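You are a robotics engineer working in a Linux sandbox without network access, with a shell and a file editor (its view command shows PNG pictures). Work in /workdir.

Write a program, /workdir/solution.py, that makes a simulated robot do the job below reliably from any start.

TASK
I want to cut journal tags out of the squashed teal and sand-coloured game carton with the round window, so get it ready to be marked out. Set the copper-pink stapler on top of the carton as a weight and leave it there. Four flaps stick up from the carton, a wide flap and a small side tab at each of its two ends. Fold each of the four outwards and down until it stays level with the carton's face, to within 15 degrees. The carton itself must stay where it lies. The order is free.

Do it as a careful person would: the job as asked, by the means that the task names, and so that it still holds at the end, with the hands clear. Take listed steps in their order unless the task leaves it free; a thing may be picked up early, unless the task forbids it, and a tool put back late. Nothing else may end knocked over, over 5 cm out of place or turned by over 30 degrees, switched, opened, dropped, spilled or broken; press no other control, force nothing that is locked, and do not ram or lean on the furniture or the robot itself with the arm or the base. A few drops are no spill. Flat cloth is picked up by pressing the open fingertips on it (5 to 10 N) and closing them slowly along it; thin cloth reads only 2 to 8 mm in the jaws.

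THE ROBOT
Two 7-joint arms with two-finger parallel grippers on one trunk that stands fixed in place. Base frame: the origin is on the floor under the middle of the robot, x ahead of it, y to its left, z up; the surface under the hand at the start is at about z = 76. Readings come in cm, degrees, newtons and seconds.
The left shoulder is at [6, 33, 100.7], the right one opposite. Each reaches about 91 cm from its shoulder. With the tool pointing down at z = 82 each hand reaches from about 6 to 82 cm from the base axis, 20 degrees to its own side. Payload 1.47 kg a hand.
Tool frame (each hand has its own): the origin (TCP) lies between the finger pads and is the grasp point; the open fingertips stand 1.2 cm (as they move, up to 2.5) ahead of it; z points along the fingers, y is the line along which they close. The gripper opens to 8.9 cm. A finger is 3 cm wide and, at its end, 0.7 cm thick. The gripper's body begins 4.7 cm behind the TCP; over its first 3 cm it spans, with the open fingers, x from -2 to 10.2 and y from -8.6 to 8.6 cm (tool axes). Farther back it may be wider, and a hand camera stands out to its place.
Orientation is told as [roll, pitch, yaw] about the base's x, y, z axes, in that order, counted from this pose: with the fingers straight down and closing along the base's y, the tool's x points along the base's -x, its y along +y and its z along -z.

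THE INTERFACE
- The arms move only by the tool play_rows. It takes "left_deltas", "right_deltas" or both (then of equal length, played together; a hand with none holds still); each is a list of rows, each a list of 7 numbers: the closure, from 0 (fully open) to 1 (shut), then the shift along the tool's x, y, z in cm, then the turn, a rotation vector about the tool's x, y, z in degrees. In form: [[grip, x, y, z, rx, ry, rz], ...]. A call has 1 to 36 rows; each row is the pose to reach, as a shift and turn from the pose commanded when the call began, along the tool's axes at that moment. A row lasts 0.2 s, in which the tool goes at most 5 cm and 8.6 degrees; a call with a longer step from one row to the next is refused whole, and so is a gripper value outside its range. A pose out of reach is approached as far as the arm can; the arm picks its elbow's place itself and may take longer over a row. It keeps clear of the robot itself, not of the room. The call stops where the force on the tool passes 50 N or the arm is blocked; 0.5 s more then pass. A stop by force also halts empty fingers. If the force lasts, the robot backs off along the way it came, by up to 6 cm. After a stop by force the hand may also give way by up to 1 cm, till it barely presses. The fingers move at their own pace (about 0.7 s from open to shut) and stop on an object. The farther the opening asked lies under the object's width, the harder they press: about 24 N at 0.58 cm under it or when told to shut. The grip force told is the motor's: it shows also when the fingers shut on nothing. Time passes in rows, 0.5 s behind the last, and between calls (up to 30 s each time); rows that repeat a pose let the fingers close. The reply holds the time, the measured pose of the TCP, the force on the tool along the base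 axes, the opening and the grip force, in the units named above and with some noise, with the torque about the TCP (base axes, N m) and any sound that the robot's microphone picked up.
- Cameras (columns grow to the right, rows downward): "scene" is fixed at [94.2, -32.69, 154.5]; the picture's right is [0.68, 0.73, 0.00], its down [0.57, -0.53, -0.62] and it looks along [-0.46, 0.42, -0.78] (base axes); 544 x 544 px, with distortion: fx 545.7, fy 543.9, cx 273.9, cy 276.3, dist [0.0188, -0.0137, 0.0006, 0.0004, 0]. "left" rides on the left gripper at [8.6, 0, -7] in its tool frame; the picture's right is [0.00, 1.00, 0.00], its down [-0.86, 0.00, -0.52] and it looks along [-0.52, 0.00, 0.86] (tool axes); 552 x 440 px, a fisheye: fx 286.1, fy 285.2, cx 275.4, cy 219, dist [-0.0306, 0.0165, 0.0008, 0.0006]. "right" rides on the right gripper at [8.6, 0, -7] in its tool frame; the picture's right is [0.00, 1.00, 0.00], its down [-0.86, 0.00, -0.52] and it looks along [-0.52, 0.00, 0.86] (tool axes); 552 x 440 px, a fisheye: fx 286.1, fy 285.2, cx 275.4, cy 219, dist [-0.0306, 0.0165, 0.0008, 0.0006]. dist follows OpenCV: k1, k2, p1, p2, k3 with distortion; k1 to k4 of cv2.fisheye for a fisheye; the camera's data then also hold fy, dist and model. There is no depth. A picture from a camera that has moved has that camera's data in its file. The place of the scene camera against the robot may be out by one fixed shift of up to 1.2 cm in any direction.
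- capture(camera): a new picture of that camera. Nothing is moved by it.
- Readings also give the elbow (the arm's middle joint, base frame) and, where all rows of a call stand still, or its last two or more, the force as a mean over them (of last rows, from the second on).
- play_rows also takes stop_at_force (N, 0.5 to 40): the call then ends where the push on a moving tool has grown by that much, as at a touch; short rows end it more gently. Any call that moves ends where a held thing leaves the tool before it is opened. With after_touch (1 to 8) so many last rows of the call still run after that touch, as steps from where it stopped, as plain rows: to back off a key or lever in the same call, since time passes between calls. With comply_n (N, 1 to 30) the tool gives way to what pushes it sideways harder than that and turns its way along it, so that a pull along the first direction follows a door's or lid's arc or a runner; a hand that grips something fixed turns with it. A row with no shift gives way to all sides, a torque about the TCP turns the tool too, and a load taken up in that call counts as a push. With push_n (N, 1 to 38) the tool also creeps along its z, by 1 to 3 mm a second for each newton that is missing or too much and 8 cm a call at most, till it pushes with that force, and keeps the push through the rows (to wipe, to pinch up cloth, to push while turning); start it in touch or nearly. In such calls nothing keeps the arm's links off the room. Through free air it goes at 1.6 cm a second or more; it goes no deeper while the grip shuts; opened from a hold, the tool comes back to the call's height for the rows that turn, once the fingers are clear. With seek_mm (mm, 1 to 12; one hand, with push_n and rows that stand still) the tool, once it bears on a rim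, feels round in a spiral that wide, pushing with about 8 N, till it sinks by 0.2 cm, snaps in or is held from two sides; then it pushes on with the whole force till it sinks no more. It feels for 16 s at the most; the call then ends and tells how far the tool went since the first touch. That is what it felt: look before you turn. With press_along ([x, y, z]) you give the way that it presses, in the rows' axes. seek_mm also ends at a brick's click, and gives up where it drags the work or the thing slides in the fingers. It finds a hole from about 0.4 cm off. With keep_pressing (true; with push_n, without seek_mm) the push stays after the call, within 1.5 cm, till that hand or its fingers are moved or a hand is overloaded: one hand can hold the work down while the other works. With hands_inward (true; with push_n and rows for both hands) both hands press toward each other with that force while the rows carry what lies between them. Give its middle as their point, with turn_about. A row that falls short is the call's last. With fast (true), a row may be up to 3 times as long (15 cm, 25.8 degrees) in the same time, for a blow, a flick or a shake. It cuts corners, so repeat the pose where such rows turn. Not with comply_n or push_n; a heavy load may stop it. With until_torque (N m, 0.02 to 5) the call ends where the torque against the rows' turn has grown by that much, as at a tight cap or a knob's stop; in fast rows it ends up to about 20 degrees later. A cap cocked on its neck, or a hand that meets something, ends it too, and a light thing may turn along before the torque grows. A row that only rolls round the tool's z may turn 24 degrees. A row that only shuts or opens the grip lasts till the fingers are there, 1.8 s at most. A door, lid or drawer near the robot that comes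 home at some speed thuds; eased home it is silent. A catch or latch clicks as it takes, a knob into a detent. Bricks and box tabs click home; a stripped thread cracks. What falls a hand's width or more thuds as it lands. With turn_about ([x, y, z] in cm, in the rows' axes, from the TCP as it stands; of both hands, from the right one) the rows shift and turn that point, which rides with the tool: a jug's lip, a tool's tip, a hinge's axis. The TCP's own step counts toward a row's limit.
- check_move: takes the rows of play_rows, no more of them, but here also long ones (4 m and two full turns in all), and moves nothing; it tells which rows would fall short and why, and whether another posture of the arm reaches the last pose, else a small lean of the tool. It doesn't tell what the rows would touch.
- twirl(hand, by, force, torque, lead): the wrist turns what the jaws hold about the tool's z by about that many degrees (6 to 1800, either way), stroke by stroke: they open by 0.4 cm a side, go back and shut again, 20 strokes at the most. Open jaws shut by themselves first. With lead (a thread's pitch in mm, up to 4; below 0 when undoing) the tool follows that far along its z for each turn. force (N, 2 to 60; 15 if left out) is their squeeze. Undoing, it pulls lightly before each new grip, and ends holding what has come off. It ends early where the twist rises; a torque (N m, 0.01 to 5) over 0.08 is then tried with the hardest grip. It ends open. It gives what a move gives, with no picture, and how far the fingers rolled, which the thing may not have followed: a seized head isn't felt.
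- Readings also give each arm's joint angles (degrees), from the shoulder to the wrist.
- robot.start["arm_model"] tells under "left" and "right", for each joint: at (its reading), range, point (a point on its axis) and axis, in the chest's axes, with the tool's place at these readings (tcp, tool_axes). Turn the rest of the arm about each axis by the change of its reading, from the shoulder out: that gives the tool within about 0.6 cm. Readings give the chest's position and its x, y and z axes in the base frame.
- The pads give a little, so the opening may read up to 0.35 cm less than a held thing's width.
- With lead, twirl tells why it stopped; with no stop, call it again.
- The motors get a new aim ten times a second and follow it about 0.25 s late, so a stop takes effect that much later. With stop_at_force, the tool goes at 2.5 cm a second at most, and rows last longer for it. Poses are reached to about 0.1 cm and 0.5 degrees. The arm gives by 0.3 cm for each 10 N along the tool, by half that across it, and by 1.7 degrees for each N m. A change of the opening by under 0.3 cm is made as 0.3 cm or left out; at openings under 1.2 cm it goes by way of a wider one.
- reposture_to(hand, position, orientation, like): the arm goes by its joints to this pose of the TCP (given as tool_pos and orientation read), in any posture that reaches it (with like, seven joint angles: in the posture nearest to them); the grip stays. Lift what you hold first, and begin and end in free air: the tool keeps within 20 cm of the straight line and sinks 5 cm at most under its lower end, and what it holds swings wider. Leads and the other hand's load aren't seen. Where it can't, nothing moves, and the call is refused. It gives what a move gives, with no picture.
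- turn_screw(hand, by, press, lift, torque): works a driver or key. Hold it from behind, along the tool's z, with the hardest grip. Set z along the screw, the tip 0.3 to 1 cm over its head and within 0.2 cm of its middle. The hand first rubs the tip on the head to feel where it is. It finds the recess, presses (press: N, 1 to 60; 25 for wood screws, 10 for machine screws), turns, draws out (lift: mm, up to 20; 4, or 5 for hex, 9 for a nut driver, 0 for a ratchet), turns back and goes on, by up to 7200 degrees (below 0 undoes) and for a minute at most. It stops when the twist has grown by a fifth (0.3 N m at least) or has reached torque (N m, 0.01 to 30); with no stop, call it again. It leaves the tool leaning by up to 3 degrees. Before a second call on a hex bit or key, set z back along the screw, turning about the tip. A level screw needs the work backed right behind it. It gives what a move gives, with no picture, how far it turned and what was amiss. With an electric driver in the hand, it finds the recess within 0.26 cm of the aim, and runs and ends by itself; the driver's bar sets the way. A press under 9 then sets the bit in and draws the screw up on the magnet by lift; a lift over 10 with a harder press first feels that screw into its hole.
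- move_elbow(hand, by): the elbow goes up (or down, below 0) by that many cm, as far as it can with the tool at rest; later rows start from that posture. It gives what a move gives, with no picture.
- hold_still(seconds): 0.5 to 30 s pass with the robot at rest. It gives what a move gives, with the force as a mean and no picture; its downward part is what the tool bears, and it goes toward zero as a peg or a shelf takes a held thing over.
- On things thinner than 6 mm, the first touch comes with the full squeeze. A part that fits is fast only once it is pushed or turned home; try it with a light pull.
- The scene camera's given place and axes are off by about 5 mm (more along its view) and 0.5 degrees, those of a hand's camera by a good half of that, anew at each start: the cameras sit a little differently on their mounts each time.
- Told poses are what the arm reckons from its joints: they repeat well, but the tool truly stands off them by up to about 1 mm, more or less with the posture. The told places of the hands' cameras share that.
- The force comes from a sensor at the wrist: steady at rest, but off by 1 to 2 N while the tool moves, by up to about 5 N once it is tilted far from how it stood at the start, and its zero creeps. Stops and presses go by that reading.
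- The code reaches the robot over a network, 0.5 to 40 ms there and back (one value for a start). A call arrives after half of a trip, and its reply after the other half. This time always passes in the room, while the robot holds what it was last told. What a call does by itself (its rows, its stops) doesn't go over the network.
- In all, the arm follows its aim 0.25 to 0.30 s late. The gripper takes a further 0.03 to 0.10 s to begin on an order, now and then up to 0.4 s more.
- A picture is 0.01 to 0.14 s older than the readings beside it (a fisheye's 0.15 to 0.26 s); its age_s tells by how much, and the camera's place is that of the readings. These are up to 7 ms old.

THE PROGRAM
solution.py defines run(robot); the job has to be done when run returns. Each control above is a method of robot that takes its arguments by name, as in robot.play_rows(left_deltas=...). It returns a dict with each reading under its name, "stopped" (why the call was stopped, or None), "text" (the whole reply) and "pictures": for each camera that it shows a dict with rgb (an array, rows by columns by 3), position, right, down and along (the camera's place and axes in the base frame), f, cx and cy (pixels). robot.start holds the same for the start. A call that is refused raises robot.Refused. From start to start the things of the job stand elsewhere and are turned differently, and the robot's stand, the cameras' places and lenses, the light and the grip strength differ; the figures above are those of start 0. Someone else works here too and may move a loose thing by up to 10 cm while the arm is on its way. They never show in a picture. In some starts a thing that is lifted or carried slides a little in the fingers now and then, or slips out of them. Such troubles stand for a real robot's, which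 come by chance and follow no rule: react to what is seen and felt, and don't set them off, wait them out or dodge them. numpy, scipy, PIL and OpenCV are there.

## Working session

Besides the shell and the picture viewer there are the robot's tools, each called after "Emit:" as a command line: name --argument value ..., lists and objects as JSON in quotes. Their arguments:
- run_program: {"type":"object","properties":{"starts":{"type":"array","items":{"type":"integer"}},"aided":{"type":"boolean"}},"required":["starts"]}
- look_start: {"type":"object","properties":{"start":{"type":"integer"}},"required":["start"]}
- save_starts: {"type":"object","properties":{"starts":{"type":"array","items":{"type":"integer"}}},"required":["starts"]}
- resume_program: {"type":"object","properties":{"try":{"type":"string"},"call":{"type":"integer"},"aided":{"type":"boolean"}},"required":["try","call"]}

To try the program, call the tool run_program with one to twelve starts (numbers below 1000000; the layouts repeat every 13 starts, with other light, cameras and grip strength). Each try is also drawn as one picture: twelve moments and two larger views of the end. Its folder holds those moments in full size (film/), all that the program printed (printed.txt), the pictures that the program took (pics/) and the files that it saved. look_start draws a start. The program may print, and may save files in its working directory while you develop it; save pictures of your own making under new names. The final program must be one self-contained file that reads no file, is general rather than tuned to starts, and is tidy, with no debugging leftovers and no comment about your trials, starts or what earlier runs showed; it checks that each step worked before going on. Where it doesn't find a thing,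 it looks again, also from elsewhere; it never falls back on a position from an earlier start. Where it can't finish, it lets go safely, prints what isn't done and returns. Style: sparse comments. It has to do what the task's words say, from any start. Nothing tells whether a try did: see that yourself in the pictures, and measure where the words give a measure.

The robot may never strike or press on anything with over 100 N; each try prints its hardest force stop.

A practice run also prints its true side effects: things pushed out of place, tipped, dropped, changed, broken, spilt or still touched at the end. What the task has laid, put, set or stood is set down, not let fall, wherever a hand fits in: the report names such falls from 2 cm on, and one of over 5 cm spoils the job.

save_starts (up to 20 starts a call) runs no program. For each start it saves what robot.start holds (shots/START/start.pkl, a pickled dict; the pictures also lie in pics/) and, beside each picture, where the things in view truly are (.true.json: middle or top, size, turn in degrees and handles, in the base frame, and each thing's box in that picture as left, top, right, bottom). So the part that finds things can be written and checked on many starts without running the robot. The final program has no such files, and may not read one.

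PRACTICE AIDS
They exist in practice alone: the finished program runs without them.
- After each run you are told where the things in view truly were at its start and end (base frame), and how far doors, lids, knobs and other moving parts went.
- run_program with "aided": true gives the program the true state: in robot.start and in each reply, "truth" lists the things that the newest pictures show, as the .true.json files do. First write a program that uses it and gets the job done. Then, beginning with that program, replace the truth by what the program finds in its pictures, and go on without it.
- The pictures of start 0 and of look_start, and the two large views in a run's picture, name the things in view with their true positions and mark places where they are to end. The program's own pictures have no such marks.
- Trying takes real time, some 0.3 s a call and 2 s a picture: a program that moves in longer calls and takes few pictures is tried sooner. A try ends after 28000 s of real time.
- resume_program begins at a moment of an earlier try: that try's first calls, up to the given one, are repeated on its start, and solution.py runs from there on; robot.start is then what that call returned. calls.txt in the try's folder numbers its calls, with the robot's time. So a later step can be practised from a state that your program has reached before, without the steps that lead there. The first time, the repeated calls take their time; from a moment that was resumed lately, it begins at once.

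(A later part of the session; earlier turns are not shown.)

```bash
cd /workdir; ls; ls dev runs | head -120; wc -l dev/vis.py dev/act.py solution.py
```

```text
dev
pics
runs
shots
solution.py
start0
v
dev:
act.py
act_v1.py
base.py
col.py
e1.py
e2.py
e3.py
e4.py
flapview.py
log.py
meas.py
mk.sh
mont.py
ortho.py
runs
shots
t1.py
t10.py
t11.py
t2.py
t3.py
t3.txt
t4.py
t5.py
t6.py
t7.py
t8.py
t9.py
tr.py
v
vis.py

runs:
002_start3
003_start3
004_start7
005_start0
008_start1
009_start1
009_start2
009_start4
010_start1
010_start2
010_start4
011_start16
011_start18
011_start19
011_start20
011_start21
011_start22
011_start23
011_start24
011_start25
011_start26
012_start27
012_start28
012_start29
012_start30
012_start31
012_start32
012_start33
012_start34
012_start35
012_start37
012_start38
012_start39
  320 dev/vis.py
  481 dev/act.py
  867 solution.py
 1668 total
```

```bash
cd /workdir; cat dev/act.py
```

```text
SAFE_Z = 96.0
LEVEL = 15.0
FINGERTIP = np.array([[x, y, 2.42] for x in (-1.5, 1.5) for y in (-0.5, 0.5)])
CAMERA = np.array([8.6, 0.0, -7.0])
# The shut hand as boxes in the tool frame: fingers, knuckles, links, body, plug, camera, wrist.
HAND = np.array([[(-1.5, -0.7, 0.3), (1.5, 0.7, 2.42)], [(-1.6, -1.4, -2.0), (1.6, 1.4, 0.3)],
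                 [(-1.7, -3.0, -3.5), (1.7, 3.0, -2.0)], [(-2.5, -6.0, -9.0), (2.5, 6.0, -3.5)],
                 [(-6.0, -5.5, -17.0), (4.0, 5.5, -9.0)], [(4.0, -2.0, -12.0), (10.4, 2.0, -4.7)],
                 [(-11.0, -7.0, -30.0), (5.0, 7.0, -19.0)]])
STAPLER_POINTS = np.array([(x, y, h * min(5.8, 4.8 + 0.24 * x)) for x in np.linspace(-7, 7, 15) for y in (-1.4, 1.4) for h in (0, 0.5, 1)])
GRIP_X, OPEN, LIFT = -1.2, 0.25, 2.0
# Places in the carton's frame. The stapler rests over the part of the face that is backed from below.
RESTING_PLACE, KERB, LANE, CLEAR_OF_FLAPS = (0.6, -2.0), 11.0, 16.0, 27.0
VANTAGES = [(-3, 12), (3, 9), (-7, 6), (-2, 1), (-7, -6), (-2, -14)]
SEARCH = [(45, 0), (45, 22), (45, -22), (62, 15), (62, -15), (30, 0)]


class Trouble(Exception):
    pass


def heading_of(v):
    return np.degrees(np.arctan2(v[1], v[0]))


def tool_axes(heading, lean, camera_side=None):
    """Fingers down and leaning towards the heading, the camera on that side unless another is given."""
    ahead = turn(UP, heading)[:, 0]
    z = np.sin(np.radians(lean)) * ahead - np.cos(np.radians(lean)) * UP
    x = ahead if camera_side is None else camera_side
    x = unit(x - z * (x @ z))
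    return np.c_[x, np.cross(z, x), z]


def lowest_corner(R, normal=UP):
    corners = FINGERTIP @ R.T
    return corners[np.argmin(corners @ normal)]


def clearance(pos, R, points):
    p = ((points - pos) @ R)[:, None]
    return np.linalg.norm(np.maximum(0, np.maximum(HAND[:, 0] - p, p - HAND[:, 1])), axis=-1).min()


def flap_points(carton, flap, angles):
    grid = np.meshgrid(angles, np.linspace(0, flap.length, 6), np.linspace(-flap.half_width, flap.half_width, 11))
    return on_flap(carton, flap, *grid).reshape(-1, 3)


class Kinematics:
    def __init__(self, start, side):
        model = start["arm_model"][side]
        chest, axes = np.array(start["chest position"]), np.array(start["chest axes"]).T
        self.at, self.range = np.array(model["at"], float), np.array(model["range"], float)
        self.points = np.array(model["point"]) @ axes.T + chest
        self.axes = np.array([unit(a) for a in model["axis"]]) @ axes.T
        self.tcp = axes @ model["tcp"] + chest
        self.tool = Rot.from_matrix(axes @ np.array(model["tool_axes"]).T).as_matrix()

    def forward(self, q):
        R, t, points, axes = np.eye(3), np.zeros(3), [], []
        for T, p, a in zip(Rot.from_rotvec(self.axes * np.radians(q - self.at)[:, None]).as_matrix(), self.points, self.axes):
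            points.append(R @ p + t)
            axes.append(R @ a)
            R, t = R @ T, R @ (p - T @ p) + t
        return R @ self.tcp + t, R @ self.tool, np.array(points), np.array(axes)

    def posture(self, pos, R):
        """Joint angles that reach the pose with some travel to spare, or None."""
        q = np.array([20.0, 20, 0, 80, 0, 60, 20])
        for _ in range(40):
            p, Q, points, axes = self.forward(q)
            error = np.r_[pos - p, 20 * Rot.from_matrix(R @ Q.T).as_rotvec()]
            if np.linalg.norm(error) < 0.05:
                return q if 48 < q[3] < 160 and abs(q[6]) < 150 else None
            J = np.r_[np.cross(axes, p - points).T, 20 * axes.T]
            dq = np.degrees(J.T @ np.linalg.solve(J @ J.T + np.eye(6), error))
            q = np.clip(q + dq / max(1, np.abs(dq).max() / 15), self.range[:, 0] + 5, self.range[:, 1] - 5)
        return None


class Arm:
    def __init__(self, robot, side):
        self.robot, self.side = robot, side
        self.kinematics = Kinematics(robot.start, side)
        self.shoulder = self.kinematics.points[0]
        self.home = self.shoulder + [30, 6 * np.sign(self.shoulder[1]), 2]
        self.grip = 0.0
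        self.read(robot.start)

    def read(self, reply):
        self.pos = np.array(reply[self.side + "_tool_pos"], float)
        self.R = Rot.from_euler("xyz", reply[self.side + "_orientation"], degrees=True).as_matrix() @ DOWN
        self.joints = np.array(reply[self.side + "_joint angles"], float)
        self.force = np.array(reply[self.side + "_wrist_force"], float)
        self.gap = reply[self.side + "_finger_gap"]
        return reply["stopped"]

    def reaches(self, points, R):
        return all(self.kinematics.posture(p, R) is not None for p in points)

    def move(self, points, R=None, step=4.0, **options):
        """Goes straight through the points, turning to R on the first leg. Gives why it was stopped, if it was."""
        R = self.R if R is None else R
        rows, p0, R0 = [], self.pos, self.R
        for p1 in np.asarray(points, float):
            w = Rot.from_matrix(R0.T @ R).as_rotvec()
            n = int(max(np.linalg.norm(p1 - p0) / step, np.degrees(np.linalg.norm(w)) / 7)) + 1
            rows += [(p0 + s * (p1 - p0), R0 @ Rot.from_rotvec(s * w).as_matrix()) for s in np.arange(1, n + 1) / n]
            p0, R0 = p1, R
        rows.append(rows[-1])
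        for first in range(0, len(rows), 24):
            deltas = [[self.grip, *(self.R.T @ (p - self.pos)).tolist(), *Rot.from_matrix(self.R.T @ Q).as_rotvec(degrees=True).tolist()]
                      for p, Q in rows[first:first + 24]]
            stopped = self.read(self.robot.play_rows(**{self.side + "_deltas": deltas}, **options))
            if stopped:
                return stopped
        return None

    def go(self, points, R=None, **options):
        stopped = self.move(points, R, **options)
        if stopped or np.linalg.norm(self.pos - points[-1]) > 1.0:
            raise Trouble(f"the {self.side} hand fell short ({stopped})")

    def rise(self, z=SAFE_Z):
        """Lifts the hand, drawing it in if the arm is stretched."""
        if self.pos[2] < z - 0.5:
            inwards = unit((self.shoulder - self.pos) * [1, 1, 0])
            top = np.r_[self.pos[:2], z]
            top = next((top + d * inwards for d in (0, 4, 8) if self.reaches([top + d * inwards], self.R)), top)
            self.move([np.r_[self.pos[:2], min(z, self.pos[2] + 6)], top])

    def travel(self, pos, R, z=SAFE_Z):
        """Reaches a pose in free air, crossing over no lower than z."""
        self.rise(z)
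        over = np.r_[pos[:2], max(z, pos[2])]
        posture = self.kinematics.posture(over, R)
        if posture is not None and abs(posture[6] - self.joints[6]) > 130:
            self.rise(SAFE_Z + 3)
            self.read(self.robot.reposture_to(hand=self.side, position=[*over[:2].tolist(), max(SAFE_Z + 3, float(over[2]))],
                                              orientation=Rot.from_matrix(R @ DOWN).as_euler("xyz", degrees=True).tolist(), like=posture.tolist()))
        self.go([over, pos], R)

    def parked(self):
        return np.linalg.norm(self.pos - self.home) < 2

    def park(self):
        if not self.parked():
            self.rise()
            self.move([self.home])

    def set_grip(self, grip):
        if grip != self.grip:
            self.grip = grip
            self.move([self.pos] * 4)

    def touch_down(self, z):
        """Sinks to a light touch, expected at z; an early one is tried again. Tells whether there was one."""
        for _ in range(3):
            if not self.move([np.r_[self.pos[:2], z - 1.5]], step=0.15, stop_at_force=2.2):
                return False
            if self.pos[2] < z + 0.7:
                break
        return True

    def holds(self):
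        return self.grip == 1.0 and self.gap > 1.5

    def look(self):
        return View(self.robot.capture(camera=self.side)["pictures"][self.side], self.gap)


class Job:
    def __init__(self, robot):
        self.robot = robot
        self.arms = [Arm(robot, "left"), Arm(robot, "right")]
        self.carton = self.stapler = self.face_z = None
        self.angles = {flap: None for flap in FLAPS}

    @property
    def table_z(self):
        return TABLE_Z if self.face_z is None else self.face_z - THICKNESS

    def use(self, arm):
        for other in self.arms:
            if other is not arm:
                other.park()
        return arm

    def looks(self):
        """Ever more pictures of the table: from the scene camera, then from the hands."""
        yield View(self.robot.capture(camera="scene")["pictures"]["scene"])
        for x, y in SEARCH:
            arm = self.use(self.arms[y < 0])
            arm.travel(np.array([x, y, 102.0]), tool_axes(0, 12))
            yield arm.look()

    def locate_carton(self):
        self.carton = next(filter(None, (find_carton([view]) for view in self.looks())), None)
        if self.carton is None:
            raise Trouble("the carton wasn't found")

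    def locate_stapler(self):
        self.stapler = None
        return any(self.note_stapler([view]) for view in self.looks())

    def note_stapler(self, views):
        fits = [fit for view in views for z in (self.table_z, self.table_z + THICKNESS) for fit in find_stapler(view, z)]
        fits = [(s, likeness) for s, likeness in fits if likeness > 0.55 and (s.pos[2] > self.table_z + 1) == self.over_carton(s.pos)]
        if fits:
            self.stapler = max(fits, key=lambda fit: fit[1])[0]
        return bool(fits)

    def over_carton(self, point):
        u, v, _ = self.carton.to_own(point)
        return abs(u) < 10 and -9 < v < 7

    def lengthwise(self, arm):
        along = self.carton.R[:, 0]
        return heading_of(along * np.sign(along @ (self.carton.pos - arm.shoulder)))

    def vantages(self, arm):
        R = tool_axes(self.lengthwise(arm), 26)
        spots = [self.carton.to_base([u, v, 27]) - R @ CAMERA for u, v in VANTAGES]
        return [(spot, R) for spot in spots if arm.reaches([spot], R)]

    def main_arm(self):
        arm = self.use(self.arms[len(self.vantages(self.arms[0])) < 3])
        arm.set_grip(1.0)
        return arm

    def inspect(self):
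        """Takes the carton's pose and the flaps' angles anew, from two or more places."""
        if self.carton is None:
            self.locate_carton()
        arm = self.main_arm()
        sightings, self.angles = [], {flap: None for flap in FLAPS}
        for spot, R in self.vantages(arm):
            arm.travel(spot, R, spot[2])
            view = arm.look()
            if self.note_stapler([view]):
                mask_out(view, self.stapler)
            carton, likeness = fit_carton(view, self.carton)
            if likeness < 0.7:
                carton = find_carton([view])
            if carton is None:
                continue
            if np.linalg.norm(carton.pos[:2] - self.carton.pos[:2]) > 1.0:
                sightings = []
            sightings.append((view, carton))
            self.carton = carton
            self.angles = {flap: flap_angle(sightings, flap) for flap in FLAPS}
            if len(sightings) > 1 and None not in self.angles.values():
                break
        if not sightings:
            self.carton = None
            raise Trouble("the carton wasn't seen from close by")
        x, y, z = np.mean([carton.pos for _, carton in sightings], 0)
        self.carton = Placed(x, y, self.face_z or z, self.carton.yaw)

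    def feel_face(self):
        """Finds the height of the carton's face by a light touch."""
        arm = self.main_arm()
        spot = self.carton.to_base([1.0, -3.0, 0.0])
        for lean in (10, 20, 30, 40):
            R = tool_axes(heading_of(spot - arm.shoulder), lean)
            contact = spot - lowest_corner(R)
            if arm.reaches([contact, contact + 10 * UP], R):
                break
        arm.travel(contact + 1.8 * UP, R, contact[2] + 10)
        touched = arm.touch_down(contact[2])
        z = arm.pos[2] + lowest_corner(arm.R)[2]
        arm.rise(contact[2] + 10)
        if not touched:
            raise Trouble("the carton's face wasn't felt")
        self.face_z = self.carton.pos[2] = z

    def fold_path(self, arm, flap, end):
        """The least leaning tool axes and the points that take the fingertip round the hinge, or None."""
        hinge, axis, out, normal = hinge_frame(self.carton, flap)
        radius, away = 0.68 * flap.length, (hinge - arm.shoulder) * [1, 1, 0]
        angle = 70 if self.angles[flap] is None else self.angles[flap]
        obstacles = np.concatenate([flap_points(self.carton, f, [55, 70, 85] if a is None else [a])
                                    for f, a in self.angles.items() if f != flap])
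        if self.stapler:
            stapler = self.stapler.to_base(STAPLER_POINTS)
            sweep = flap_points(self.carton, flap, np.linspace(end, angle, 8))
            if np.linalg.norm(sweep[:, None] - stapler, axis=-1).min() < 0.8:
                return None
            obstacles = np.r_[obstacles, stapler + 0.5 * UP]
        sides = [0.0] if flap.half_width < 3 else np.array([0.0, -3.0, 3.0]) * np.sign(axis @ away)
        for lean in (12, 20, 28, 35, 41, 47):
            R = tool_axes(heading_of(away), lean, out * np.sign(out @ away))
            corner = lowest_corner(R, turn(axis, end) @ normal)
            for side in sides:
                arc = list(on_flap(self.carton, flap, np.linspace(min(70, angle + 30), end, 9), radius, side) - corner)
                if angle > 30:
                    behind = np.max((FINGERTIP @ R.T - corner) @ out) + 1.5 + radius * max(0, (angle - 60) / 50)
                    arc.insert(0, arc[0] - behind * out)
                path = [np.r_[arc[0][:2], self.carton.pos[2] + 12], *arc, arc[-1] + 3 * UP]
                if arm.reaches([path[0], path[-4], path[-2], path[-1]], R) and min(clearance(p, R, obstacles) for p in path) > 0.6:
                    return R, path
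        return None

    def fold(self, flap, end):
        """Folds one flap with the hand that needs to lean least. Tells whether there was a way to."""
        plans = [(arm, self.fold_path(arm, flap, end)) for arm in self.arms]
        plans = [(plan[0][2, 2] + 0.08 * arm.parked(), arm, *plan) for arm, plan in plans if plan]
        if not plans:
            return False
        _, arm, R, path = min(plans, key=lambda plan: plan[0])
        self.use(arm).set_grip(1.0)
        arm.travel(path[0], R, path[0][2])
        arm.go(path[1:2], R, step=2.0)
        arm.move(path[2:-1], R, step=0.6, stop_at_force=4.0)
        arm.go([arm.pos + 3 * UP], R, step=1.5)
        return True

    def fold_flaps(self):
        for flap in FLAPS:
            end = flap.aim
            for _ in range(3):
                angle = self.angles[flap]
                if angle is not None and angle <= flap.aim + 5:
                    break
                if angle is not None and angle < flap.aim + 25:
                    end = max(flap.aim - 7, end - 0.7 * (angle - flap.aim))
                if not self.fold(flap, end):
                    break
                self.inspect()

    def carry_path(self, arm, heading, lean, onto_carton):
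        """The hand's poses from taking the stapler to setting it down: low, and in over the side that has no flap."""
        take = tool_axes(heading, lean)
        put = tool_axes(self.lengthwise(arm), lean) if onto_carton else take
        grip = np.array([GRIP_X, 0, 0.35 - lowest_corner(take)[2]])
        start = self.stapler.to_base(grip)
        u, v, _ = self.carton.to_own(start)
        low, high = grip[2] - THICKNESS + LIFT, grip[2] + LIFT + 0.3
        corner = np.sign(u) * CLEAR_OF_FLAPS, LANE
        if abs(u) < 12 and -12 < v < 9:
            way = [(u, v, high, take)]
        elif abs(u) > CLEAR_OF_FLAPS:
            way = [(u, v, low, take), (*corner, low, take)]
        elif v < 9:
            way = [(u, v, low, take), (corner[0], v, low, take), (*corner, low, take)]
        else:
            way = [(u, v, low, take), (u, max(v, LANE), low, take)]
        way.append((*way[-1][:3], put))
        if onto_carton:
            jaws = np.sign(self.stapler.R[:, 0] @ take[:, 0]) * np.sign(self.carton.R[:, 0] @ put[:, 0])
            u, v = RESTING_PLACE[0] + jaws * GRIP_X, RESTING_PLACE[1]
            if way[-1][2] == low:
                way += [(u, KERB, low, put), (u, KERB, high, put)]
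            way += [(u, v, high, put), (u, v, grip[2], put)]
        else:
            way += [(*corner, way[-1][2], put), (*corner, low - LIFT, put)]
        return [(start, take)] + [(self.carton.to_base(spot), R) for *spot, R in way]

    def carry_plan(self, arms):
        """A hand and its poses that bring the stapler onto the carton or, failing that, to a better place for it."""
        for onto_carton in (True, False):
            for arm in arms:
                heading = self.stapler.yaw + 180 * (np.cos(np.radians(self.stapler.yaw - self.lengthwise(arm))) < 0)
                for flip, lean in [(0, 6), (0, 12), (0, 18), (0, 24)] if onto_carton else [(0, 3), (180, 3), (0, 15), (180, 15)]:
                    path = self.carry_path(arm, heading + flip, lean, onto_carton)
                    if all(arm.reaches([pos], R) for pos, R in path + [(pos + 10 * UP, R) for pos, R in (path[0], path[-1])]):
                        return arm, path
        raise Trouble("the stapler is out of reach")

    def line_up(self, arm):
        """Hovers over the stapler till two pictures agree on where it lies."""
        for _ in range(4):
            start, take = self.carry_plan([arm])[1][0]
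            aside = next((s for s in (7, -7) if arm.reaches([start + 13 * UP + s * take[:, 1]], take)), 0)
            arm.travel(start + 13 * UP + aside * take[:, 1], take, start[2] + 13)
            views = [arm.look()]
            arm.go([start + 10 * UP], take)
            views.append(arm.look())
            before = self.stapler
            if not (self.note_stapler(views[1:]) or self.note_stapler(views[:1])):
                break
            fits = [fit_stapler(views, Placed(*self.stapler.pos, self.stapler.yaw + flip)) for flip in (0, 180)]
            self.stapler, likeness = max(fits, key=lambda fit: fit[1])
            if likeness > 0.7 and np.linalg.norm(self.stapler.pos - before.pos) < 2.5:
                return
        raise Trouble("the stapler couldn't be made out from close by")

    def pick_up(self, arm, start, take):
        """Grips the stapler. Gives the upward force on the empty hand."""
        arm.travel(start + 7 * UP, take, start[2] + 7)
        arm.go([start], take, step=0.5, stop_at_force=5.0)
        stapler, likeness = fit_stapler([arm.look()], self.stapler)
        if likeness < 0.55 or np.linalg.norm(stapler.pos - self.stapler.pos) > 1.3:
            raise Trouble("the stapler isn't between the fingers")
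        unloaded = arm.force[2]
        arm.set_grip(1.0)
        if not arm.holds():
            raise Trouble("the stapler wasn't gripped")
        return unloaded

    def carry(self, arm, poses, unloaded):
        """Goes through the poses in short hops, making sure after each that the hand still bears the stapler."""
        sag = 0.0
        for pos, R in poses:
            if np.linalg.norm(pos - arm.pos) < 0.5 and np.abs(R - arm.R).max() < 0.03:
                continue
            for hop in np.linspace(arm.pos - sag * UP, pos, int(np.linalg.norm(pos - arm.pos) / 4) + 2)[1:]:
                arm.go([hop + sag * UP], R, step=1.5)
                if not arm.holds():
                    raise Trouble("the stapler slipped out")
                if arm.force[2] > unloaded - 1.0:
                    # The carton's overhanging side can't take the stapler, so it is lifted again there.
                    if sag or not self.over_carton(arm.pos):
                        raise Trouble("the stapler slid down in the fingers")
                    sag = LIFT
                    arm.go([hop + sag * UP], R, step=1.5)

    def let_go(self, arm, z=None):
        """Sets down what the hand holds, if anything, and lifts the hand clear."""
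        if arm.holds():
            arm.touch_down(z or self.table_z + 3)
        if arm.gap > 0.5:
            arm.set_grip(min(arm.grip, OPEN))
        arm.rise()

    def move_stapler(self):
        if not self.locate_stapler():
            raise Trouble("the stapler wasn't found")
        arm = self.use(self.carry_plan(self.arms)[0])
        arm.rise()
        arm.set_grip(OPEN)
        self.line_up(arm)
        path = self.carry_plan([arm])[1]
        unloaded = self.pick_up(arm, *path[0])
        self.stapler = None
        self.carry(arm, path[1:-1], unloaded)
        self.let_go(arm, path[-1][0][2])

    def stapler_rests(self):
        if self.stapler is None:
            return False
        ends = self.carton.to_own(self.stapler.to_base([[-7, 0, 0], [7, 0, 0]]))
        return np.abs(ends[:, 0]).max() < 10 and np.abs(ends[:, 1] - RESTING_PLACE[1]).max() < 3.5

    def undone(self):
        return ([f"the {flap.name} isn't level" for flap, angle in self.angles.items() if angle is None or abs(angle) > LEVEL]
                + ([] if self.carton and self.stapler_rests() else ["the stapler isn't on the carton"]))

    def do(self):
        pictures = self.robot.start["pictures"]
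        views = [View(pictures["scene"])] + [View(pictures[arm.side], arm.gap) for arm in self.arms]
        self.carton = find_carton(views)
        if self.carton:
            self.note_stapler(views)
        for _ in range(8):
            try:
                self.inspect()
                if self.stapler is None:
                    self.locate_stapler()
                if self.face_z is None:
                    self.feel_face()
                self.fold_flaps()
                if not self.undone():
                    break
                if not self.stapler_rests():
                    self.move_stapler()
            except (Trouble, self.robot.Refused) as trouble:
                print(f"Setback: {trouble}")
                for arm in self.arms:
                    self.let_go(arm)
        for arm in self.arms:
            arm.park()
        for point in self.undone():
            print(f"Not done: {point}")


def run(robot):
    Job(robot).do()
```

```bash
cd /workdir; cat dev/vis.py
```

```text
import numpy as np
import cv2
from collections import namedtuple
from scipy.optimize import least_squares, minimize
from scipy.spatial.transform import Rotation as Rot

UP = np.array([0.0, 0.0, 1.0])
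DOWN = np.diag([-1.0, 1.0, -1.0])
TABLE_Z = 76.0

# Carton frame: origin in the middle of the main face, x to the sand end, y away from the side panel.
THICKNESS, CREASE, SLOPE = 1.9, -6.2, np.tan(np.radians(20))
TEAL, SAND, OCHRE, RED, CREAM = (45, 90, 97), (205, 180, 135), (200, 145, 62), (185, 85, 62), (205, 195, 170)
BANDS = [(-11, TEAL), (-2.4, (75, 122, 115)), (0.3, (132, 165, 145)), (1.8, SAND)]
SPOTS = [(-4.64, -1.16, 3.75, 3.75, (170, 130, 62)), (-4.68, -1.14, 2.87, 2.87, (70, 63, 52)),
         (-7.38, -8.2, 0.34, 0.58, CREAM), (-5.58, -9.5, 0.4, 0.7, RED), (-3.2, -8.45, 0.37, 0.65, OCHRE),
         (-7.08, 4.05, 0.4, 0.8, CREAM), (-4.92, 4.7, 0.37, 0.68, RED), (-2.46, 4.2, 0.43, 0.85, OCHRE),
         (1.24, -3.88, 0.42, 1.55, (115, 95, 72)), (3.3, -3.8, 1.6, 0.6, CREAM), (1.96, -3.8, 0.28, 0.65, RED),
         (3.06, -3.8, 0.28, 0.6, RED), (4.14, -3.8, 0.28, 0.52, RED), (4.94, 2.98, 1.22, 1.22, OCHRE),
         (1.22, 3.24, 0.35, 1.35, (90, 60, 42)), (1.74, -0.34, 0.25, 1.0, (90, 60, 42)),
         (2.3, 3.7, 0.62, 0.36, RED), (2.4, 2.8, 0.65, 0.42, CREAM), (2.45, 0.0, 0.48, 0.26, OCHRE),
         (6.75, 0.2, 0.55, 2.3, (192, 130, 95)), (8.35, 0.2, 0.65, 4.8, (135, 128, 105)),
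         (6.0, -9.3, 0.45, 0.28, (80, 90, 90)), (6.0, -8.2, 0.45, 0.28, OCHRE), (6.0, -7.1, 0.45, 0.28, RED)]

# outline: the corners of the part in the ground colour, out from the hinge and along it; aim: the angle to fold to.
Flap = namedtuple("Flap", "name hinge axis half_width length outline aim")
FLAPS = [Flap("teal flap", (-10.03, 0.0, 0.0), (-0.03, 1.0, 0.0), 6.15, 6.8,
              ((0, -6.1), (5.68, -5.9), (5.3, 3.56), (0, 2.23)), -4.5),
         Flap("sand flap", (10.03, 0.0, 0.0), (-0.01, -1.0, 0.0), 6.05, 7.5,
              ((0, -6.45), (7.4, -6.05), (7.48, 5.6), (0, 6.15)), 6.5),
         Flap("teal tab", (-9.72, -8.5, -0.75), (-0.095, 0.935, 0.34), 2.1, 3.2,
              ((0, -2.33), (3.07, -1.22), (3.07, 2.7), (0, 2.38)), 4.0),
         Flap("sand tab", (10.17, -8.3, -0.72), (0.095, -0.935, -0.34), 2.0, 3.2,
              ((0, -2.6), (3.57, -1.98), (3.09, 1.68), (0, 1.94)), 4.0)]

# Stapler frame: origin under the middle of its base, x to the jaws.
STAPLER_PARTS = [np.array([(x, y, z) for x, z in profile for y in (-half, half)]) for half, profile in (
    (1.35, [(-7.0, 0.1), (0.0, 0.1), (6.8, 0.1), (6.8, 0.9), (0.0, 0.9), (-7.0, 0.9)]),
    (1.3, [(-6.8, 0.9), (-6.8, 3.1), (-1.0, 4.6), (4.0, 5.7), (5.3, 5.75), (5.4, 3.8), (-1.3, 0.9)]))]


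def unit(v):
    v = np.asarray(v, float)
    return v / np.linalg.norm(v)


def turn(axis, degrees):
    return Rot.from_rotvec(unit(axis) * np.radians(degrees)).as_matrix()


def blur(image, sigma):
    return cv2.GaussianBlur(image, (0, 0), sigma)


def warmth(rgb):
    r, g, b = np.moveaxis(rgb, -1, 0)
    return (2 * r - g - b) / (r + g + b + 20)


class View:
    """One picture with its camera, white-balanced on its commonest colour."""

    def __init__(self, pic, gap=None):
        self.pos = np.array(pic["position"], float)
        self.R = np.array([pic["right"], pic["down"], pic["along"]], float)
        self.f = np.array([pic["f"], pic.get("fy", pic["f"])], float)
        self.c = np.array([pic["cx"], pic["cy"]], float)
        self.fisheye = pic.get("model") == "fisheye"
        self.k = np.r_[np.array(pic.get("dist", []), float), np.zeros(5)]
        rgb = blur(np.asarray(pic["rgb"], np.float32), 0.7)
        self.open = self.uncovered(rgb, gap)
        lit = rgb[(self.open > 0) & (rgb.min(-1) > 50) & (rgb.max(-1) < 250)]
        tint = np.log(lit[:, ::2] / lit[:, 1:2])
        counts, *edges = np.histogram2d(*tint.T, bins=50, range=[(-0.5, 0.5)] * 2)
        peak = np.unravel_index(np.argmax(blur(counts, 1.5)), counts.shape)
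        grey = np.exp([edges[0][peak[0]] + 0.01, 0, edges[1][peak[1]] + 0.01])
        self.rgb = (rgb / grey * (170 / np.median(lit[:, 1]))).astype(np.float32)
        self.copper = copper(self.rgb) * self.open
        glare = (rgb[..., 0] > 246) | ((self.rgb[..., 0] > 200) & (self.rgb[..., 0] > 1.06 * self.rgb[..., 1]))
        self.plain = np.maximum(self.open * ~glare, self.copper)

    def uncovered(self, rgb, gap):
        """1 where the picture shows the room, 0 on the camera's own gripper and outside the lens."""
        mask = np.zeros(rgb.shape[:2], np.float32)
        mask[2:-2, 2:-2] = 1
        if gap is not None:
            rows, cols = np.indices(mask.shape)
            d = self.rays(np.c_[cols.ravel(), rows.ravel()]) @ self.R.T
            reach = 7.1 / np.maximum(0.86 * d[:, 1] + 0.52 * d[:, 2], 1e-6)
            y, z = np.abs(d[:, 0] * reach), (0.86 * d[:, 2] - 0.52 * d[:, 1]) * reach - 7
            finger = (z < 2.9 - 0.015 * gap ** 2) & (y > 0.34 * gap - 0.2) & (y < gap / 2 + 1.5 + 0.9 * np.maximum(0, -z))
            mask[(finger | (z < -3.0) | (d[:, 2] < 0.5)).reshape(mask.shape)] = 0
        return mask

    def project(self, points):
        p = (np.asarray(points, float) - self.pos) @ self.R.T
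        x, y, z = p[..., 0], p[..., 1], p[..., 2]
        k = self.k
        if self.fisheye:
            r = np.maximum(np.hypot(x, y), 1e-9)
            t = np.arctan2(r, z)
            t2 = np.minimum(t * t, 2)
            s = t * (1 + t2 * (k[0] + t2 * (k[1] + t2 * (k[2] + t2 * k[3])))) / r
            u, v = x * s, y * s
        else:
            z = np.maximum(z, 1e-3)
            x, y = np.clip(x / z, -1, 1), np.clip(y / z, -1, 1)
            r2 = x * x + y * y
            s = 1 + r2 * (k[0] + r2 * (k[1] + r2 * k[4]))
            u = x * s + 2 * k[2] * x * y + k[3] * (r2 + 2 * x * x)
            v = y * s + k[2] * (r2 + 2 * y * y) + 2 * k[3] * x * y
        return np.stack([u, v], -1) * self.f + self.c

    def rays(self, pixels):
        pixels = np.asarray(pixels, float).reshape(-1, 1, 2)
        K = np.array([[self.f[0], 0, self.c[0]], [0, self.f[1], self.c[1]], [0, 0, 1]])
        if self.fisheye:
            flat = cv2.fisheye.undistortPoints(pixels, K, self.k[:4])
        else:
            flat = cv2.undistortPoints(pixels, K, self.k[:5])
        d = np.c_[flat.reshape(-1, 2), np.ones(len(pixels))] @ self.R
        return d / np.linalg.norm(d, axis=1, keepdims=True)

    def sample(self, image, points):
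        uv = self.project(points).astype(np.float32)
        return cv2.remap(image, uv[..., 0], uv[..., 1], cv2.INTER_LINEAR, borderMode=cv2.BORDER_REPLICATE)


class Placed:
    """A thing's pose: origin, heading, and roll about its own x."""

    def __init__(self, x, y, z, yaw, roll=0.0):
        self.pos, self.yaw, self.roll = np.array([x, y, z], float), float(yaw), float(roll)
        self.R = Rot.from_euler("xz", [roll, yaw], degrees=True).as_matrix()

    def to_base(self, points):
        return np.asarray(points, float) @ self.R.T + self.pos

    def to_own(self, points):
        return (np.asarray(points, float) - self.pos) @ self.R


def carton_print(step):
    """Points of the carton's printed top, and how warm the colour is at each."""
    u, v = np.meshgrid(np.arange(-9.2, 9.3, step / 4), np.arange(-10.2, 5.9, step / 4), indexing="ij")
    rgb = np.zeros(u.shape + (3,), np.float32)
    for start, colour in BANDS:
        rgb[u + 0.035 * v > start] = colour
    for cu, cv, ru, rv, colour in SPOTS:
        rgb[((u - cu) / ru) ** 2 + ((v - cv) / rv) ** 2 < 1] = colour
    points = np.stack([u, v, np.minimum(0, (v - CREASE) * SLOPE)], -1)
    return points[2::4, 2::4], warmth(blur(rgb, 2.0))[2::4, 2::4]


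FINE_PRINT, COARSE_PRINT = carton_print(0.2), carton_print(0.5)


def fit_carton(view, guess):
    """Aligns the print with the picture. Gives the pose and the likeness, from 0 to 1."""
    points, model = FINE_PRINT
    warm = warmth(view.rgb)
    p = np.r_[guess.pos, guess.yaw]
    for sigma in (4.0, 2.0, 0.7):
        seen = (view.sample(view.open, Placed(*p).to_base(points)) > 0.99).astype(np.float32)
        if seen.mean() < 0.45:
            return guess, 0.0

        def detail(image):
            near, wide = (blur(image * seen, s) / (blur(seen, s) + 1e-6) for s in (sigma, 3 * sigma + 3))
            d = (near - wide)[seen > 0]
            return d / (d.std() + 1e-6)

        wanted = detail(model)

        def misfit(q):
            return detail(view.sample(warm, Placed(*q).to_base(points))).astype(float) - wanted

        def slopes(q):
            return np.array([(misfit(q + d) - misfit(q - d)) / (2 * d.sum()) for d in np.diag([0.04, 0.04, 0.1, 0.3])]).T

        limits = ([-np.inf, -np.inf, guess.pos[2] - 2, -np.inf], [np.inf, np.inf, guess.pos[2] + 2, np.inf])
        p = least_squares(misfit, p, slopes, limits, loss="soft_l1", f_scale=0.4, x_scale=[1, 1, 2, 6], max_nfev=10).x
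    return Placed(*p), 1 - np.mean(misfit(p) ** 2) / 2


def find_carton(views):
    points, model = COARSE_PRINT
    z, step = TABLE_Z + THICKNESS, 0.5
    u, v = np.meshgrid(np.arange(-60, 60, step), np.arange(-60, 60, step), indexing="ij")
    level = np.stack([u, v, 0 * u], -1)
    dither = np.float32(0.02) * (np.indices(u.shape).sum(0) % 2).astype(np.float32)
    best, best_likeness = None, 0.6
    for view in views:
        warm, peaks = warmth(view.rgb) * view.open, []
        for yaw in range(0, 360, 6):
            grid = Placed(55, 0, z, yaw).to_base(level)
            match = cv2.matchTemplate(view.sample(warm, grid) + dither, model, cv2.TM_CCOEFF_NORMED)
            _, peak, _, (col, row) = cv2.minMaxLoc(match)
            peaks.append((peak, Placed(*(grid[row, col] - turn(UP, yaw) @ (points[0, 0] * [1, 1, 0])), yaw)))
        carton, likeness = fit_carton(view, max(peaks, key=lambda p: p[0])[1])
        if likeness > best_likeness:
            best, best_likeness = carton, likeness
    return best


def hinge_frame(carton, flap):
    """Hinge point, hinge axis, outward direction and panel normal in the base frame."""
    axis = carton.R @ unit(flap.axis)
    out = unit(np.cross(UP, axis))
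    return carton.to_base(flap.hinge), axis, out, np.cross(axis, out)


def on_flap(carton, flap, angle, radius, side):
    hinge, axis, out, normal = hinge_frame(carton, flap)
    a, radius, side = (np.asarray(x, float)[..., None] for x in (np.radians(angle), radius, side))
    return hinge + radius * (np.cos(a) * out + np.sin(a) * normal) + side * axis


def ground_colour(view, carton, flap):
    """How much each pixel looks like the carton's end beside the flap, from 0 to 1."""
    r, g, b = np.moveaxis(view.rgb, -1, 0)
    tint = np.stack([r - g, g - b], -1) / (r + g + b + 20)[..., None]
    u, v = np.meshgrid(np.linspace(9.0, 9.6, 4) * np.sign(flap.hinge[0]), np.linspace(-5.8, 5.6, 30))
    own = np.median(view.sample(tint, carton.to_base(np.stack([u, v, 0 * u], -1))), (0, 1))
    along = tint @ own / (own @ own)
    across = tint @ [own[1], -own[0]] / (own @ own)
    return (np.clip(along / 0.8 - 0.15, 0, 1) * np.clip(2 - 2.5 * np.abs(across) / np.maximum(along, 0.8), 0, 1)
            * np.clip((r + g + b) / 60 - 1, 0, 1)).astype(np.float32)


def flap_scores(view, carton, flap, angles, paint=None):
    """For each angle, how well the flap's outline then parts its colour from what lies around it."""
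    if paint is None: paint = ground_colour(view, carton, flap)
    corners, t = np.array(flap.outline, float), np.linspace(0.1, 0.9, 12)[:, None]
    edges = np.diff(corners, axis=0)
    points = np.concatenate([corners[0] + (0.3 + 0.7 * t) * edges[0], corners[1] + t * edges[1], corners[2] + 0.7 * t * edges[2]])
    outwards = np.repeat([unit([side, -radius]) for radius, side in edges], len(t), 0)
    score = 0
    for offset in (0.1, 0.2, 0.35):
        inner, outer = (on_flap(carton, flap, angles[:, None], *(points + d * outwards).T) for d in (-offset, offset))
        seen = view.sample(view.open, inner) * view.sample(view.open, outer)
        score = score + np.mean(seen * (view.sample(paint, inner) - view.sample(paint, outer)), 1) / 3
    return score


def flap_angle(sightings, flap):
    """The flap's angle over its panel from (view, carton) pairs, or None where it isn't made out."""
    angles = np.arange(-25.0, 111.0)
    score = np.mean([flap_scores(view, carton, flap, angles) for view, carton in sightings], 0)
    return angles[np.argmax(score)] if score.max() > 0.15 else None


def copper(rgb):
    r, g, b = np.moveaxis(np.log(rgb + 6), -1, 0)
    red, yellow = r - g, g - b
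    return (red > 0.24) & (yellow > 0.05 * red - 0.02) & (yellow < 0.75 * red + 0.1)


def silhouette(view, stapler, corner, shape):
    image = np.zeros(shape, np.uint8)
    for part in STAPLER_PARTS:
        outline = np.clip(view.project(stapler.to_base(part)) - corner, -2000, 2000)
        cv2.fillConvexPoly(image, cv2.convexHull(np.int32(outline * 16)), 255, cv2.LINE_AA, 4)
    return image / np.float32(255)


def mask_out(view, stapler):
    margin = int(0.6 * view.f[0] / np.linalg.norm(stapler.pos - view.pos))
    drawn = cv2.dilate(silhouette(view, stapler, 0, view.open.shape), np.ones((2 * margin + 1,) * 2, np.uint8))
    view.open = view.open * (drawn == 0)


def stapler_likeness(view, stapler):
    """Overlap of the stapler's silhouette with the copper colour in and closely around it, and the share seen."""
    uv = view.project(stapler.to_base(np.concatenate(STAPLER_PARTS)))
    margin = int(view.f[0] / np.linalg.norm(stapler.pos - view.pos)) + 3
    low, high = np.int32(uv.min(0)) - margin, np.int32(uv.max(0)) + margin
    if (high - low).max() > 600:
        return 0.0, 0.0
    shape = tuple(high - low)[::-1]
    shift = np.float32([[1, 0, -low[0]], [0, 1, -low[1]]])
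    seen, found = (cv2.warpAffine(m, shift, shape[::-1], flags=cv2.INTER_NEAREST) for m in (view.plain, view.copper))
    drawn = silhouette(view, stapler, low, shape)
    around = cv2.dilate(drawn, np.ones((2 * margin - 1,) * 2, np.uint8))
    both, visible = np.sum(drawn * found), np.sum(drawn * seen)
    return both / (visible + np.sum(around * found) - both + 1), visible / (drawn.sum() + 1)


def fit_stapler(views, guess, steps=(0.8, 0.8, 6.0)):
    """Shifts and turns the guess to the best overlap. Gives the pose and the likeness, from 0 to 1."""
    views = [view for view in views if stapler_likeness(view, guess)[1] > 0.6]
    if not views:
        return guess, 0.0

    def moved(d):
        dx, dy, dyaw = d * steps
        return Placed(*(guess.pos + [dx, dy, 0]), guess.yaw + dyaw, guess.roll)

    fit = minimize(lambda d: -np.mean([stapler_likeness(view, moved(d))[0] for view in views]), np.zeros(3), method="Nelder-Mead",
                   options=dict(initial_simplex=np.r_[np.zeros((1, 3)), np.eye(3)], xatol=0.04, fatol=0.002, maxfev=120))
    return moved(fit.x), -fit.fun


def stapler_guesses(view, z):
    """Middle and heading of each copper-coloured patch of about the stapler's size."""
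    count, labels, stats, _ = cv2.connectedComponentsWithStats(cv2.morphologyEx(np.uint8(view.copper), cv2.MORPH_CLOSE, np.ones((3, 3))))
    for label in np.nonzero(stats[:, cv2.CC_STAT_AREA] > 120)[0][1:]:
        rays = view.rays(np.argwhere(labels == label)[:, ::-1])
        if rays[:, 2].max() > -0.25:
            continue
        spots = (view.pos + rays * ((z + 2.5 - view.pos[2]) / rays[:, 2:]))[:, :2]
        middle = spots.mean(0)
        spread, axes = np.linalg.eigh(np.cov(spots.T))
        if 2.0 < np.sqrt(spread[1]) < 6.5 and 0.5 < np.sqrt(spread[0]) < 3.5 and 10 < middle[0] < 95 and abs(middle[1]) < 60:
            yield middle, np.degrees(np.arctan2(axes[1, 1], axes[0, 1]))


def find_stapler(view, z=TABLE_Z):
    fits = [fit_stapler([view], Placed(*middle, z, yaw + flip)) for middle, yaw in stapler_guesses(view, z) for flip in (0, 180)]
    return sorted(fits, key=lambda fit: -fit[1])
```

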